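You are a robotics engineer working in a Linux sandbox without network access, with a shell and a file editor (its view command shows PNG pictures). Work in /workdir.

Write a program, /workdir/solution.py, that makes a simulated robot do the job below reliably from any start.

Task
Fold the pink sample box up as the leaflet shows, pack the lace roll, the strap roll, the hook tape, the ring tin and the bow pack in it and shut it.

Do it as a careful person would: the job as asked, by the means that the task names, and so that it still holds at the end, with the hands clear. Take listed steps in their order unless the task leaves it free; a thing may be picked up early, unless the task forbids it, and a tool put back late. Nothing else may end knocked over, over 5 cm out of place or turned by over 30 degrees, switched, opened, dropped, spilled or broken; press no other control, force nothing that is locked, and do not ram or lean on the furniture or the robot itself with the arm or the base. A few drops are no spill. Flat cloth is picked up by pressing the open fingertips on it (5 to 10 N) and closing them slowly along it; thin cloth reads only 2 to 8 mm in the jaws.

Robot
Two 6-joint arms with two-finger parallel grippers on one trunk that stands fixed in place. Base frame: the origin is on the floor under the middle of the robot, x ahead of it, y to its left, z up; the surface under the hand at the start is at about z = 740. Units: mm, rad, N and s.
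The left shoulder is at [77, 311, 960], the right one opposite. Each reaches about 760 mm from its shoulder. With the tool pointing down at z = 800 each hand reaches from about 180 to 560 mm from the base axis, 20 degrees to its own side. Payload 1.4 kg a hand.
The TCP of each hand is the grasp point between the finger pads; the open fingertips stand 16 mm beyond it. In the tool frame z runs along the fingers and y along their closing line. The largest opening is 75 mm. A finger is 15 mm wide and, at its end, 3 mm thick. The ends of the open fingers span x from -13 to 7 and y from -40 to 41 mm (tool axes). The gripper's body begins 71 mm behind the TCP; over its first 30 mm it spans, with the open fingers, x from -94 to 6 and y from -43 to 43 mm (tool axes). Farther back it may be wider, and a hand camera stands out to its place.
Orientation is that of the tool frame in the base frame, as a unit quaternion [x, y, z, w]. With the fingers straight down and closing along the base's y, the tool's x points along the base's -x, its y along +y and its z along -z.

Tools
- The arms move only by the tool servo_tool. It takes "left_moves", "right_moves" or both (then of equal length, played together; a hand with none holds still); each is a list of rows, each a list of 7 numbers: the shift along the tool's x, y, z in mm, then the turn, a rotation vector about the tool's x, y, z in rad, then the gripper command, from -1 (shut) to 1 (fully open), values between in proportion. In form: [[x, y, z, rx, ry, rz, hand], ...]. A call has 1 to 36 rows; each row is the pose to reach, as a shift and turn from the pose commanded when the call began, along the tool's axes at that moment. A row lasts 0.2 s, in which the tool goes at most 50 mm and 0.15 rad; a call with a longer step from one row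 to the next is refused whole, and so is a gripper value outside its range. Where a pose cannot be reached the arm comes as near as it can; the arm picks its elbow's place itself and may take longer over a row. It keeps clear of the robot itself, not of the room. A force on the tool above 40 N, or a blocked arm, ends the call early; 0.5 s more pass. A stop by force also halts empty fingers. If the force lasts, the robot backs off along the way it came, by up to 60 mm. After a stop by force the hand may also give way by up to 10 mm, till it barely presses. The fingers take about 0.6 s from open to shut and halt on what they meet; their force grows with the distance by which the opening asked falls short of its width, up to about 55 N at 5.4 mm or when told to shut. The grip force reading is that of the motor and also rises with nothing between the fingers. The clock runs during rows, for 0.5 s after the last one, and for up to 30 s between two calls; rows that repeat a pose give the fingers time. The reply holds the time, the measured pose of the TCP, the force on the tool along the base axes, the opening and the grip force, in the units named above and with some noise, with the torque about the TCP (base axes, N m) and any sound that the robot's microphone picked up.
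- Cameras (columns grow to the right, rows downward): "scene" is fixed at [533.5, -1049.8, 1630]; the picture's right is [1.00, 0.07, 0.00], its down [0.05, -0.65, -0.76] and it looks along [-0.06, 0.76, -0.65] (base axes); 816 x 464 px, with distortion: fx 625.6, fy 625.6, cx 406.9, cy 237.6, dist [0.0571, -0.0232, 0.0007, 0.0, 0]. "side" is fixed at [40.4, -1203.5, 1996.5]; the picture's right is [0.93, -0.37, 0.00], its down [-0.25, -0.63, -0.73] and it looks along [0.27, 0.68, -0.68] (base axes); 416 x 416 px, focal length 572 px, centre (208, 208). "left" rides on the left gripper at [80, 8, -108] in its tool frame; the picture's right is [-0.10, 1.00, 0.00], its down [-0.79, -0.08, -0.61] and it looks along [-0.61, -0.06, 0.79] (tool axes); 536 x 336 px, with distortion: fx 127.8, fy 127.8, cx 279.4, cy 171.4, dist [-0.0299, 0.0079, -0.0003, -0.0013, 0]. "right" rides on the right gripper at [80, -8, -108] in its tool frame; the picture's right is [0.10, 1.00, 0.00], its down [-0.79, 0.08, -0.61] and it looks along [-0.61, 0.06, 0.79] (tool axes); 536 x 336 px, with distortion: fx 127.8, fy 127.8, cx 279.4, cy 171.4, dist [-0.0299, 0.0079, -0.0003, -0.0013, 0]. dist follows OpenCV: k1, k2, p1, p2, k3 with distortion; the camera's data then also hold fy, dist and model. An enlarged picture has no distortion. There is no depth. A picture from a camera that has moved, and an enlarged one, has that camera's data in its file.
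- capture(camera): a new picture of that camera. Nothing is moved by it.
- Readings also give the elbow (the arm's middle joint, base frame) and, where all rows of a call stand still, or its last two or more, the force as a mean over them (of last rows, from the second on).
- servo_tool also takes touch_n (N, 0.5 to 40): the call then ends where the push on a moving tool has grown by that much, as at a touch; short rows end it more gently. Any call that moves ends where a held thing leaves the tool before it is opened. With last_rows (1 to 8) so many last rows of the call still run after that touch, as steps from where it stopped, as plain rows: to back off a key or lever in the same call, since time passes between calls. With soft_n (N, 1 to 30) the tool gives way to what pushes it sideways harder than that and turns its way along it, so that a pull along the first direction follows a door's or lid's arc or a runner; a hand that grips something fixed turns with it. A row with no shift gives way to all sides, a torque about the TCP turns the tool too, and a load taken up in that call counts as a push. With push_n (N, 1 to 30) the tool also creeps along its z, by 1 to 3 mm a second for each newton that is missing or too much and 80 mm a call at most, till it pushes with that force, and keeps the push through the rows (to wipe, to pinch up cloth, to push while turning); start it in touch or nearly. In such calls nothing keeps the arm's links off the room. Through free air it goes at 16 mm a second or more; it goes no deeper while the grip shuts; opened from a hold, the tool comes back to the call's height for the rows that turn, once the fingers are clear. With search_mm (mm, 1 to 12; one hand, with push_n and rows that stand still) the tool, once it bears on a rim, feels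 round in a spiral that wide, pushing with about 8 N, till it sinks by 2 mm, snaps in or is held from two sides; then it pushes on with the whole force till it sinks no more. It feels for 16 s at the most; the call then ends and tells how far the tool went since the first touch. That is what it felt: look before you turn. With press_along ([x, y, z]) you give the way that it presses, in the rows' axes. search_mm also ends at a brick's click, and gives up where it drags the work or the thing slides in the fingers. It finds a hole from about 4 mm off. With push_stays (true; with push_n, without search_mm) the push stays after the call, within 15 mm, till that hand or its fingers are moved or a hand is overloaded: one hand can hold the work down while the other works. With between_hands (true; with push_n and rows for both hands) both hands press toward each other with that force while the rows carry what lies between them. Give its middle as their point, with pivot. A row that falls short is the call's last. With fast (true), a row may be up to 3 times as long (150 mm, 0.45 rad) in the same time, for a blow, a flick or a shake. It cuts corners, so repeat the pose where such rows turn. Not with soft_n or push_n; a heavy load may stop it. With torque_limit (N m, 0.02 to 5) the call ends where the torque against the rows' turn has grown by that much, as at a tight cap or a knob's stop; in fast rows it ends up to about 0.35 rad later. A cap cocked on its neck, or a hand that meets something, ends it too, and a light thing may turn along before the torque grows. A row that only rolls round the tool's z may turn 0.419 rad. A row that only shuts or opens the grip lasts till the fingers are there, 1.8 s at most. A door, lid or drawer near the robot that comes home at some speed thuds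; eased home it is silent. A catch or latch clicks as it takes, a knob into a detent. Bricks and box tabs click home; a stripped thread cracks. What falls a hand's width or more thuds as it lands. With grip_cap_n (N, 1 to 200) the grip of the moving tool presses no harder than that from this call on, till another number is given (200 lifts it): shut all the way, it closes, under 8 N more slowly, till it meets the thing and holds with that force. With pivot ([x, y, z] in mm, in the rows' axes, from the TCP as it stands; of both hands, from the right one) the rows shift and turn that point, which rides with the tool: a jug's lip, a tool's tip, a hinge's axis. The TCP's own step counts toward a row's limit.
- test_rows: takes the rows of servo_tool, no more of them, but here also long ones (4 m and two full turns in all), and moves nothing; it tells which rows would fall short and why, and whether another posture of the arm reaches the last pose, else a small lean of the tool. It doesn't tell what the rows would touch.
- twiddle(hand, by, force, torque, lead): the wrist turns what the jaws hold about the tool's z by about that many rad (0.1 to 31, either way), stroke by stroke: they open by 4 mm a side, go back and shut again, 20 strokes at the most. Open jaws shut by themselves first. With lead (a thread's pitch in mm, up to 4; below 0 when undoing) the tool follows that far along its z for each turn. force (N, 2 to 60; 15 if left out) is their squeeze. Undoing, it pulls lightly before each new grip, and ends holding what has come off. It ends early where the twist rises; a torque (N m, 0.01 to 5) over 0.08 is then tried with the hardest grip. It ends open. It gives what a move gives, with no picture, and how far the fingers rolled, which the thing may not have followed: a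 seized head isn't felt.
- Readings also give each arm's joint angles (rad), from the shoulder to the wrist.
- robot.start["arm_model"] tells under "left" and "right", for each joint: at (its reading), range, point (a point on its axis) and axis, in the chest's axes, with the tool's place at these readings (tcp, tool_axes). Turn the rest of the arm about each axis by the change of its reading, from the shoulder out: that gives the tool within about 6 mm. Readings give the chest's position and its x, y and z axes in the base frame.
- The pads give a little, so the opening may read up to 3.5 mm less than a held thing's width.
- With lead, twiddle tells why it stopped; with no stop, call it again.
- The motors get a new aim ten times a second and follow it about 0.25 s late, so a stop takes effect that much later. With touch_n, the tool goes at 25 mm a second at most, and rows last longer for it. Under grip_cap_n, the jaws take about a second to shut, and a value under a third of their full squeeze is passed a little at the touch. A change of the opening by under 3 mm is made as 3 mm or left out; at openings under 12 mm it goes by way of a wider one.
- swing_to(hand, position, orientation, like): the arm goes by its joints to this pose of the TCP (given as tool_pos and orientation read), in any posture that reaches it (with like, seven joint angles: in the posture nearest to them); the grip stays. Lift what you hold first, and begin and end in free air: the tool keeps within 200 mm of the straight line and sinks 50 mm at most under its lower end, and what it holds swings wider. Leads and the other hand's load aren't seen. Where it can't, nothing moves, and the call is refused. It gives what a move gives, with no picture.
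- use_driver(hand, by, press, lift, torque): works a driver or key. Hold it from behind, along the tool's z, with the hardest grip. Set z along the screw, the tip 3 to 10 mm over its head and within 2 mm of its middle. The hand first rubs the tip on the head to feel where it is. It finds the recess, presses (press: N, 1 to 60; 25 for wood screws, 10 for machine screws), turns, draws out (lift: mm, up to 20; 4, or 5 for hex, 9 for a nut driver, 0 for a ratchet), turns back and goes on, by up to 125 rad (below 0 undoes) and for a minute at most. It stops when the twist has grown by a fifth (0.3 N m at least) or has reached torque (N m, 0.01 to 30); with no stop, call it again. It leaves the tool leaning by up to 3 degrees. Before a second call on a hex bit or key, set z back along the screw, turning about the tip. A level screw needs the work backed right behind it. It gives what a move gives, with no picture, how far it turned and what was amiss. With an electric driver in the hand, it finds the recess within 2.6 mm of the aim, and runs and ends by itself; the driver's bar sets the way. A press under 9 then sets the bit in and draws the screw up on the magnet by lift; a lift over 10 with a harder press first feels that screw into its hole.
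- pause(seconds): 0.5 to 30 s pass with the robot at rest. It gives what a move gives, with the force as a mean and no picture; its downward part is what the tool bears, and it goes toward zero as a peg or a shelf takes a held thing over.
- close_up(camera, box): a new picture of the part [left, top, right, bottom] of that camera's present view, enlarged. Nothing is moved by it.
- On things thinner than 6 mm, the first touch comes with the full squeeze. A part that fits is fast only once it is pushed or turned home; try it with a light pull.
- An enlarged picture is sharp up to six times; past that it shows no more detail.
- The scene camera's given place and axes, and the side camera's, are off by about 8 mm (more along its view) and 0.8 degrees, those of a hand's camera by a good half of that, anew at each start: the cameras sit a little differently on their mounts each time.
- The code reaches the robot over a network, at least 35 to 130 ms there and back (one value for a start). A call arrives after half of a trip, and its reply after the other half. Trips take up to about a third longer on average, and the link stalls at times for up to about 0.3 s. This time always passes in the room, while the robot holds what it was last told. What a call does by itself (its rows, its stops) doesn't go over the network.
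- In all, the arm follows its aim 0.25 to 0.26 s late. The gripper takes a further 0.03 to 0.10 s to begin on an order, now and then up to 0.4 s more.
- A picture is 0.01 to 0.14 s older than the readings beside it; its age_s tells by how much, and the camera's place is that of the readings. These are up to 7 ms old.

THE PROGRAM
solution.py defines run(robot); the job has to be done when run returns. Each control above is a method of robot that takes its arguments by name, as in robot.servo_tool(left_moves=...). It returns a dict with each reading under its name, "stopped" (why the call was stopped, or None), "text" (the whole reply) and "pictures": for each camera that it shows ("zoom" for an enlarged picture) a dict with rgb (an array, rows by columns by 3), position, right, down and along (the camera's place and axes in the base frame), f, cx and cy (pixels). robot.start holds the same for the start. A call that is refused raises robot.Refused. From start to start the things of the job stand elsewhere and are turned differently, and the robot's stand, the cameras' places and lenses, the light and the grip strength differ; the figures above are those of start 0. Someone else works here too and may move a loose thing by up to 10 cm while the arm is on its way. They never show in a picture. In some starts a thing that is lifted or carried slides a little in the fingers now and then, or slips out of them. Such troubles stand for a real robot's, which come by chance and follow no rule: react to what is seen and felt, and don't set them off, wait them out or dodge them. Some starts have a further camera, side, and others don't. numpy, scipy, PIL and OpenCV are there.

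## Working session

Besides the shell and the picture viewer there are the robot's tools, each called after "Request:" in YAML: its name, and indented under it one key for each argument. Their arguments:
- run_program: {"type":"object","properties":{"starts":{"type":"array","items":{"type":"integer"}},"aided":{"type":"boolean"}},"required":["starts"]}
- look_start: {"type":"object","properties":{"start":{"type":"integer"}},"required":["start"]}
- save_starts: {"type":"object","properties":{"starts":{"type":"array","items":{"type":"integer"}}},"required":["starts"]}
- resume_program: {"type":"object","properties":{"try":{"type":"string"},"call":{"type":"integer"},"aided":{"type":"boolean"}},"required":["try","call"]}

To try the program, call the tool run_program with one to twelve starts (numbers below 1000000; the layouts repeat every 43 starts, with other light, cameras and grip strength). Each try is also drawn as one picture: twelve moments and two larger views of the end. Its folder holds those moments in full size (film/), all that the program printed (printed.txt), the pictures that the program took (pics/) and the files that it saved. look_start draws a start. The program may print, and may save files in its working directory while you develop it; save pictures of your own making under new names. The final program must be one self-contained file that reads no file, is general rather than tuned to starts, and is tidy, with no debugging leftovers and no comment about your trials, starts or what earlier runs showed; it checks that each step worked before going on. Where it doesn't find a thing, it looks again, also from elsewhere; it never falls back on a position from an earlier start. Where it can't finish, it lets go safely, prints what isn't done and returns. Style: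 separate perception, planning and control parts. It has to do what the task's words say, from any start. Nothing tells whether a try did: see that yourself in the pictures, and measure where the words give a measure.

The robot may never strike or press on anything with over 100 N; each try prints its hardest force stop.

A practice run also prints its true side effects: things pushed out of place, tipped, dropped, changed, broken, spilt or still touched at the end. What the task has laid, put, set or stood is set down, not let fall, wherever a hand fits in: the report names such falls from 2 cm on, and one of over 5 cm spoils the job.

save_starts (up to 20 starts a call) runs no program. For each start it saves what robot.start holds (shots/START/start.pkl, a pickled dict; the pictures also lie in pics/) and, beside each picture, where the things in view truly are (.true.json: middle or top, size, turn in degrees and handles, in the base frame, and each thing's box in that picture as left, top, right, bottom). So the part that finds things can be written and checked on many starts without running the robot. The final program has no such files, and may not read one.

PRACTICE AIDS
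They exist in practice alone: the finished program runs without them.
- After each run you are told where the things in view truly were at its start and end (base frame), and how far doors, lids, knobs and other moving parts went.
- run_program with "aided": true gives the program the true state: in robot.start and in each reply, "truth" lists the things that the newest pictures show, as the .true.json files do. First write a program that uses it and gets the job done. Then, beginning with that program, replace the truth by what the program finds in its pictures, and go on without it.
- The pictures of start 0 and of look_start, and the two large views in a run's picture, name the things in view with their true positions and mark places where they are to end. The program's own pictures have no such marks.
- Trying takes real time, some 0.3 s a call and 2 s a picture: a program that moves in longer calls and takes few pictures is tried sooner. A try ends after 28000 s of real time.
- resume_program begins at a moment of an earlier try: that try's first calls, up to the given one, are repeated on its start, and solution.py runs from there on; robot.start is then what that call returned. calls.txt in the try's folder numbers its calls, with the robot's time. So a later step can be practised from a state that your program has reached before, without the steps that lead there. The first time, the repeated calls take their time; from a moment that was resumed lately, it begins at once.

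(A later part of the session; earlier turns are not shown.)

```bash
cd /workdir; wc -l n/*.py; ls w | head -100; ls runs | tail -20
```

```text
   121 n/a_geom.py
   276 n/b_model.py
   663 n/c_see.py
   195 n/d_control.py
   412 n/e_moves.py
   305 n/e_plan.py
   412 n/f_skills.py
   279 n/g_job.py
  2663 total
a.png
base.py
blank.png
build.sh
cal0.pkl
cam.py
cam0.py
col.py
draw.py
e1.py
e10.py
e11.py
e12.py
e2.py
e3.py
e4.py
e5.py
e6.py
e7.py
e75.py
e76.py
e77.py
e78.py
e79.py
e8.py
e80.py
e81.py
e9.py
ed.py
fit0.py
from_lock.py
hist.py
last.sh
leaf.png
lg.py
m.png
m2.png
maps.py
maps2.py
mk.py
mock.py
mock16.txt
mock8.txt
mocks
mocks.sh
mont.py
n_78
n_before78
n_before_job
o1.py
o1.txt
o2.py
o2.txt
o3.py
o4.py
o5.py
o6.py
ov.py
practice.py
prim.py
q1.py
q2.py
q3.py
ref.npy
rooms.json
rp.py
sh.py
snap.py
sol_058.py
src_054
t1.py
t2.py
t3.py
t4.py
t5.py
t6.py
t7.py
t8.py
t9.py
tc.py
tk.py
tks.sh
v.py
verbose.py
x1.py
x2.py
x3.py
y1.py
y2.py
z1.py
z2.py
z3.py
z4.py
z5.py
066_start0
067_start8
068_start8
069_start8
070_start8
071_start8
072_start8
073_start8
074_start8
075_start8
076_start8
077_start8
078_start0
078_start1
078_start2
078_start3
078_start4
078_start5
078_start6
078_start7
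```

```bash
cd /workdir; cat n/a_geom.py n/b_model.py
```

```text
"""Folds a die-cut sample box, packs five things in it and shuts its lid.

Parts: geometry, models, perception, control, planning, and the job that uses them.
Lengths are in mm and forces in N; folds and hand tilts are in degrees, other angles in rad.
"""
import contextlib
import copy
import functools
import itertools

import cv2
import numpy as np
from scipy.optimize import least_squares
from scipy.spatial.transform import Rotation

# ---------------------------------------------------------------------------
# Geometry (poses are 4 x 4 matrices)
# ---------------------------------------------------------------------------

DEG = np.pi / 180
X, Y, Z = np.eye(3)


class Trouble(Exception):
    """A step did not come out as it should."""


class Slip(Trouble):
    """Something has left the fingers."""


def length(v):
    return np.linalg.norm(v, axis=-1)


def unit(v):
    v = np.asarray(v, float)
    return v / length(v)[..., None]


def cross(a, b):
    return np.array([a[1] * b[2] - a[2] * b[1], a[2] * b[0] - a[0] * b[2], a[0] * b[1] - a[1] * b[0]])


def rot(vector):
    return cv2.Rodrigues(np.asarray(vector, float))[0]


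def rotvec(matrix):
    return Rotation.from_matrix(matrix).as_rotvec()


def pose(rotation, position):
    T = np.eye(4)
    T[:3, :3], T[:3, 3] = rotation, position
    return T


def twist(x):
    """The pose for a rotation vector followed by a shift."""
    return pose(rot(x[:3]), x[3:6])


def inverse(T):
    return pose(T[:3, :3].T, -T[:3, :3].T @ T[:3, 3])


def apply(T, points):
    return np.asarray(points, float) @ T[:3, :3].T + T[:3, 3]


def carry(T, points):
    """Like apply, for a stack of poses with a point each."""
    return np.einsum("...ij,...j->...i", T[..., :3, :3], points) + T[..., :3, 3]


def about(axis, point, angle):
    R = rot(np.asarray(axis, float) * angle)
    return pose(R, point - R @ point)


def shifted(T, shift):
    return pose(T[:3, :3], T[:3, 3] + shift)


def between(A, B, t):
    R = A[:3, :3] @ rot(t * rotvec(A[:3, :3].T @ B[:3, :3]))
    return pose(R, A[:3, 3] + t * (B[:3, 3] - A[:3, 3]))


def frame(z, x=None, y=None):
    """Axes with this z, and x or y as near as can be to the one given."""
    z = unit(z)
    if x is None:
        x = cross(y, z)
    x = unit(np.asarray(x, float) - z * np.dot(x, z))
    return np.stack([x, cross(z, x), z], 1)


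def level(x, y, z, yaw):
    return pose(rot(Z * yaw), [x, y, z])


def heading(angle):
    return np.array([np.cos(angle), np.sin(angle), 0.0])


def yaw_of(T):
    return np.arctan2(T[1, 0], T[0, 0])


def wrapped(angle):
    return (angle + np.pi) % (2 * np.pi) - np.pi


def sind(degrees):
    return np.sin(degrees * DEG)


def cosd(degrees):
    return np.cos(degrees * DEG)


# ---------------------------------------------------------------------------
# Models: arm, hand, carton, the things to pack, and the room
# ---------------------------------------------------------------------------

JOINTS = [0, 1, 3, 4, 5, 6]                                  # the six that move, of the seven read
STIFFNESS = np.array([80, 80, 80, 10, 10, 10.0])             # N m per rad
BACKLASH = np.array([2, 5.5, 3, 3, 3.5, 2]) * 1e-3
LINK_FLEX = np.radians([0, 0.05, 0.15, 0.7, 1.1, 0])         # rad per N m that the readings miss
LINK_MASSES = np.triu(np.tile([1.5, 1.0, 0.45, 0.4, 0.7], (6, 1)), -1)      # what each joint bears, kg
TIP = np.array([0, 0, 16.0])


class Kinematics:
    """One arm's chain. The methods take single values or stacks of them."""

    def __init__(self, start, side):
        model, chest = start["arm_model"][side], np.array(start["chest position"])
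        self.at = np.array(model["at"])[JOINTS]
        self.range = np.array(model["range"])[JOINTS]
        self.points = np.array(model["point"])[JOINTS] + chest
        self.axes = unit(np.array(model["axis"])[JOINTS])
        self.spins = np.array([about(a, p, np.pi / 2) - about(a, p, -np.pi / 2) for a, p in zip(self.axes, self.points)]) / 2
        self.tool = pose(Rotation.from_matrix(np.array(model["tool_axes"]).T).as_matrix(), np.array(model["tcp"]) + chest)
        T, p, a = self.chain(np.array([0, 0, 0, 0, np.pi / 2, 0]))
        forearm = p[3] - p[2]
        self.origin, self.shoulder = p[0], p[1] - p[0]
        self.links = length(p[2] - p[1]), np.hypot(forearm[0], forearm[2]), p[4][2] - p[3][2]
        self.crank = np.arctan2(forearm[0], forearm[2])
        self.range[2, 0] = np.arccos(0.97) - self.crank         # the elbow is never quite stretched
        self.wrist = apply(inverse(T), [p[3][0], p[3][1], p[4][2]])
        self.upright = T[:3, :3]
        self.signs = np.sign([a[0][2], a[4][0], a[5][2]])

    def chain(self, q):
        """The tool's pose, and a point on and the direction of each joint's axis."""
        angle = (q - self.at)[..., None, None]
        links = np.eye(4) + np.sin(angle) * self.spins + (1 - np.cos(angle)) * (self.spins @ self.spins)
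        for j in range(1, 6):
            links[..., j, :, :] = links[..., j - 1, :, :] @ links[..., j, :, :]
        return links[..., 5, :, :] @ self.tool, carry(links, self.points), carry(links, self.axes) - links[..., :3, 3]

    def forward(self, q):
        return self.chain(q)[0]

    def solve(self, T):
        """Joint angles for a tool pose, and their margin to the ends of travel (below 0: no reach)."""
        upper, fore, last = self.links
        wx, wy, wz = np.moveaxis(carry(T, self.wrist) - self.origin, -1, 0)
        yaw = np.arctan2(wy, wx)
        rx, ry, rz = np.moveaxis(T[..., :3, :3] @ self.upright.T, (-2, -1), (0, 1))
        ahead, aside = np.cos(yaw) * rx + np.sin(yaw) * ry, np.cos(yaw) * ry - np.sin(yaw) * rx
        pitch = np.arctan2(ahead[2], rz[2]) % (2 * np.pi)
        out = np.hypot(wx, wy) - self.shoulder[0] - last * np.sin(pitch)
        up = wz - self.shoulder[2] - last * np.cos(pitch)
        c = (out ** 2 + up ** 2 - upper ** 2 - fore ** 2) / (2 * upper * fore)
        bend = np.arccos(np.clip(c, -1, 1))
        lift = np.arctan2(out, up) - np.arctan2(fore * np.sin(bend), upper + fore * np.cos(bend))
        elbow = bend - self.crank
        q = np.stack([yaw * self.signs[0], lift, elbow, pitch - lift - elbow,
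                      np.pi / 2 + np.arcsin(np.clip(-aside[2], -1, 1)) * self.signs[1],
                      np.arctan2(aside[0], aside[1]) * self.signs[2]], -1)
        return q, np.minimum(self.margin(q), 4 * (0.97 - c))

    def margin(self, q):
        return np.minimum(q - self.range[:, 0], self.range[:, 1] - q).min(-1)

    def within(self, q, margin=0.015):
        return np.clip(q, self.range[:, 0] + margin, self.range[:, 1] - margin)

    def gravity(self, q):
        """Joint torques from the arm's own weight."""
        T, p, a = self.chain(q)
        centres = np.concatenate([(p[..., 1:3, :] + p[..., 2:4, :]) / 2, p[..., 3:5, :],
                                  carry(T, np.array([-44, 0, -100.0]))[..., None, :]], -2)
        levers = LINK_MASSES @ centres - LINK_MASSES.sum(1)[:, None] * p
        return -9.81e-3 * (a[..., 0] * levers[..., 1] - a[..., 1] * levers[..., 0])

    def balls(self, q, hand):
        """A hand's balls (x, y, z, radius), then those of the wrist and the links, in the base frame."""
        T, p, _ = self.chain(q)
        wrist = carry(T, self.wrist)
        spine = np.concatenate([p[..., 1:4, :], wrist[..., None, :]], -2)
        centres = np.concatenate([carry(T[..., None, :, :], hand[..., :3]), LINK_BALLS[:, :4] @ spine], -2)
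        radii = np.r_[hand.reshape(-1, *hand.shape[-2:])[0, :, 3], LINK_BALLS[:, 4]]
        return np.concatenate([centres, np.broadcast_to(radii[:, None], centres.shape[:-1] + (1,))], -1)


def both_sides(balls):
    return [(x, side * y, z, r) for x, y, z, r in balls for side in (1, -1)]


# Shares of shoulder, elbow, forearm's end and wrist in each ball's centre; its radius.
LINK_BALLS = np.array([(0, 0, 0, 1, 36), (0, 0, 0.5, 0.5, 40)] + [(0, t, 1 - t, 0, 42) for t in (0, 0.2, 0.4, 0.6, 0.8, 1)]
                      + [(t, 1 - t, 0, 0, 48) for t in (0.25, 0.5)])
FINGER_BALLS = np.array(both_sides([(x, 2, z, 2) for z in (14, 2, -12, -28, -46, -66) for x in (4, -5 - 0.74 * (14 - z))]
                                   + [(-20, 2, -46, 2), (1, 7, -28, 6), (0, 11, -46, 9)]))
HAND_CORE = [(-44, 0, -135, 34), (-44, 0, -178, 36), (84, 0, -108, 25), (50, 0, -135, 14), (15, 0, -138, 14)]
BODY_BALLS = np.array(both_sides([(-74, 23, -91, 20), (-44, 23, -91, 20), (-14, 23, -91, 20),
                                  (-70, 44, -118, 20), (-18, 44, -118, 20)]) + HAND_CORE, float)
# The wider envelope by which the robot keeps its hands apart.
GUARD_BALLS = np.array(both_sides([(8, 52, -5, 22), (-20, 45, -50, 16), (-88, 74, -132, 22), (-55, 78, -130, 20),
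                                   (-22, 84, -130, 20), (-95, 28, -82, 16), (-20, 30, -92, 18)]) + HAND_CORE, float)


def hand_balls(width):
    """The fingers, this far open, and the gripper's body as balls in the tool frame."""
    spread = np.r_[np.sign(FINGER_BALLS[:, 1]), np.zeros(len(BODY_BALLS))][:, None] * [0, 0.5, 0, 0]
    return np.vstack([FINGER_BALLS, BODY_BALLS]) + np.asarray(width, float)[..., None, None] * spread


CARD = 2.8
WALL = 47.0         # the height of a standing wall's top over the table


class Panel:
    """A convex piece of the blank, in the flat: its crease lies `at` from the base's middle, along `out`."""

    def __init__(self, parent, out, at, corners):
        self.parent, self.out = parent, np.array(out, float)
        self.crease = self.out * at + Z * CARD / 2
        self.axis = cross(self.out, Z)
        corners = np.array(corners, float)
        if cv2.contourArea(corners.astype(np.float32), True) < 0:
            corners = corners[::-1]
        self.corners = corners
        sides = np.roll(corners, -1, 0) - corners
        self.normals = unit(np.c_[sides[:, 1], -sides[:, 0]])
        self.offsets = np.sum(self.normals * corners, 1)
        reach = corners @ self.out[:2] - at
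        self.depth = reach.max()
        self.edge = np.r_[corners[reach > self.depth - 1].mean(0), CARD / 2]      # the middle of its outer edge


def make_panels():
    """The blank. Its x points to the right side wall and its y from the front strip to the lid."""
    def band(half, near, far, far_half=None):
        far_half = far_half or half
        return [(-half, near), (half, near), (far_half, far), (-far_half, far)]

    def mirrored(sign, corners):
        return [(sign * x, y) for x, y in corners]

    panels = {"base": Panel(None, Y, 0, band(101.5, -81.6, 81.6)),
              "front wall": Panel("base", -Y, 81.6, band(103.3, -81.6, -126.8)),
              "wall top": Panel("front wall", -Y, 126.8, band(98.8, -126.8, -133.3)),
              "inner wall": Panel("wall top", -Y, 133.3, band(98.8, -133.3, -176.5, 95.9)),
              "back wall": Panel("base", Y, 81.6, band(102.5, 81.6, 126.7)),
              "lid": Panel("back wall", Y, 126.7, band(98, 126.7, 279.6)),
              "lid flap": Panel("lid", Y, 279.6, band(92.4, 279.6, 316.3, 80.6))}
    for name, s in (("right", 1), ("left", -1)):
        panels[name + " side"] = Panel("base", s * X, 101.5, mirrored(
            s, [(101.5, -78.5), (146.5, -78.5), (146.5, 78.5), (101.5, 78.5)]))
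        panels[name + " front ear"] = Panel(name + " side", -Y, 78.3, mirrored(
            s, [(104.3, -78.5), (104.3, -137.1), (134.5, -137.1), (144.6, -116.9), (144.6, -78.5)]))
        panels[name + " back ear"] = Panel(name + " side", Y, 78.3, mirrored(
            s, [(104.3, 78.5), (144.6, 78.5), (144.6, 110.4), (134.6, 130.5), (104.3, 130.5)]))
        panels[name + " lid wing"] = Panel("lid", s * X, 97, mirrored(
            s, [(98, 132), (111, 138.1), (119.9, 148), (127.2, 159.6), (134.1, 173.4), (134.2, 258.5), (98, 272.8)]))
    return panels


PANELS = make_panels()
NAMES = list(PANELS)
# The panels' outlines as half planes (n, d), the same number for each.
OUTLINES = np.array([np.resize(np.c_[p.normals, p.offsets], (7, 3)) for p in PANELS.values()])


def outside(points):
    """How far points (..., panel, point, 2) lie outside their panels' outlines."""
    return np.max(OUTLINES[..., :2] @ np.swapaxes(points, -1, -2) - OUTLINES[..., 2:], -2)


@functools.lru_cache(512)
def folded_frames(angles):
    frames = []
    for panel, angle in zip(PANELS.values(), angles):
        parent = np.eye(4) if panel.parent is None else frames[NAMES.index(panel.parent)]
        frames.append(parent @ about(panel.axis, panel.crease, angle * DEG))
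    return np.array(frames)


class Carton:
    """Where the box lies and how far each crease is folded."""

    def __init__(self, place, folds=None):
        self.place = place
        self.folds = {name: 0.0 for name in PANELS}
        self.folds.update(folds or {})

    def folded(self, folds):
        return Carton(self.place, {**self.folds, **folds})

    def placed(self, place):
        return Carton(place, self.folds)

    def frames(self):
        """For each panel, the pose that takes its flat coordinates to the base frame."""
        return self.place @ folded_frames(tuple(self.folds.values()))

    def frame(self, name):
        return self.frames[NAMES.index(name)]

    def corners(self, name):
        corners = PANELS[name].corners
        return apply(self.frame(name), np.c_[corners, np.full(len(corners), CARD / 2)])


def card_gaps(frames, balls):
    """Distances (..., panel, ball) from balls to the panels."""
    local = (balls[..., None, :, :3] - frames[..., None, :3, 3]) @ frames[..., :3, :3]
    return np.hypot(np.maximum(outside(local[..., :2]), 0), local[..., 2] - CARD / 2) - balls[..., None, :, 3] - CARD / 2


class Thing:
    """Something to pack: a drum or a block that stands on the table."""

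    def __init__(self, name, size, is_round):
        self.name, self.size, self.is_round = name, np.array(size, float), is_round
        self.height = self.size[2]
        self.radius = self.size[0] / 2 if is_round else length(self.size[:2]) / 2
        self.place = None           # the middle of its underside
        self.seen = self.packed = False

    def corners(self, place=None):
        """Points whose convex hull it is."""
        turns = np.arange(0, 360, 15)
        outline = np.c_[cosd(turns), sind(turns)] if self.is_round else np.array([(1, 1), (-1, 1), (-1, -1), (1, -1)])
        points = [(*point, z) for z in (0, self.height) for point in outline * self.size[:2] / 2]
        return apply(self.place if place is None else place, points)

    def gaps(self, balls, place=None):
        local = np.abs(apply(inverse(self.place if place is None else place), balls[..., :3]) - Z * self.height / 2)
        if self.is_round:
            beside = np.maximum(length(local[..., :2]) - self.radius, 0)
        else:
            beside = length(np.maximum(local[..., :2] - self.size[:2] / 2, 0))
        return np.hypot(beside, np.maximum(local[..., 2] - self.height / 2, 0)) - balls[..., 3]


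class Room:
    """The table, the leaflet that leans on its stand at the back, and the things to pack."""

    LEAFLET_LEAN = 0.2

    def __init__(self):
        self.height = 740.0
        # Until they have been seen, the bounds of the free space are taken to be tight.
        self.near_edge, self.ends = 0.0, (0.0, 0.0)
        self.leaflet_foot, self.leaflet_span = 560.0, (-400.0, 400.0)
        self.things = [Thing("lace roll", (54, 54, 24), True), Thing("strap roll", (52, 52, 18), True),
                       Thing("hook tape", (48, 48, 28), True), Thing("ring tin", (47, 47, 20), True),
                       Thing("bow pack", (60, 40, 22), False)]

    @property
    def loose_things(self):
        return [thing for thing in self.things if not thing.packed]

    def leaflet_gaps(self, balls):
        before = self.leaflet_foot + self.LEAFLET_LEAN * (balls[..., 2] - self.height) - balls[..., 0]
        beside = np.maximum(self.leaflet_span[0] - balls[..., 1], balls[..., 1] - self.leaflet_span[1])
        return np.maximum(before, beside) - balls[..., 3]

    def has_room_for(self, carton):
        """Whether the box can be there at all, unlike its likenesses on the leaflet."""
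        return carton.place[0, 3] > self.near_edge - 10 and self.leaflet_gaps(np.pad(carton.corners("base"), ((0, 0), (0, 1)))).min() > -30

    def shelf_gaps(self, balls):
        """Past the table's ends there may be furniture."""
        return np.minimum(balls[..., 1] - self.ends[0] + 120, self.ends[1] + 20 - balls[..., 1]) - balls[..., 3]

    def thing_gaps(self, balls, spare=()):
        gaps = [thing.gaps(balls) for thing in self.things if thing.place is not None and thing not in spare]
        return np.min(gaps + [np.full(balls.shape[:-1], np.inf)], 0)
```

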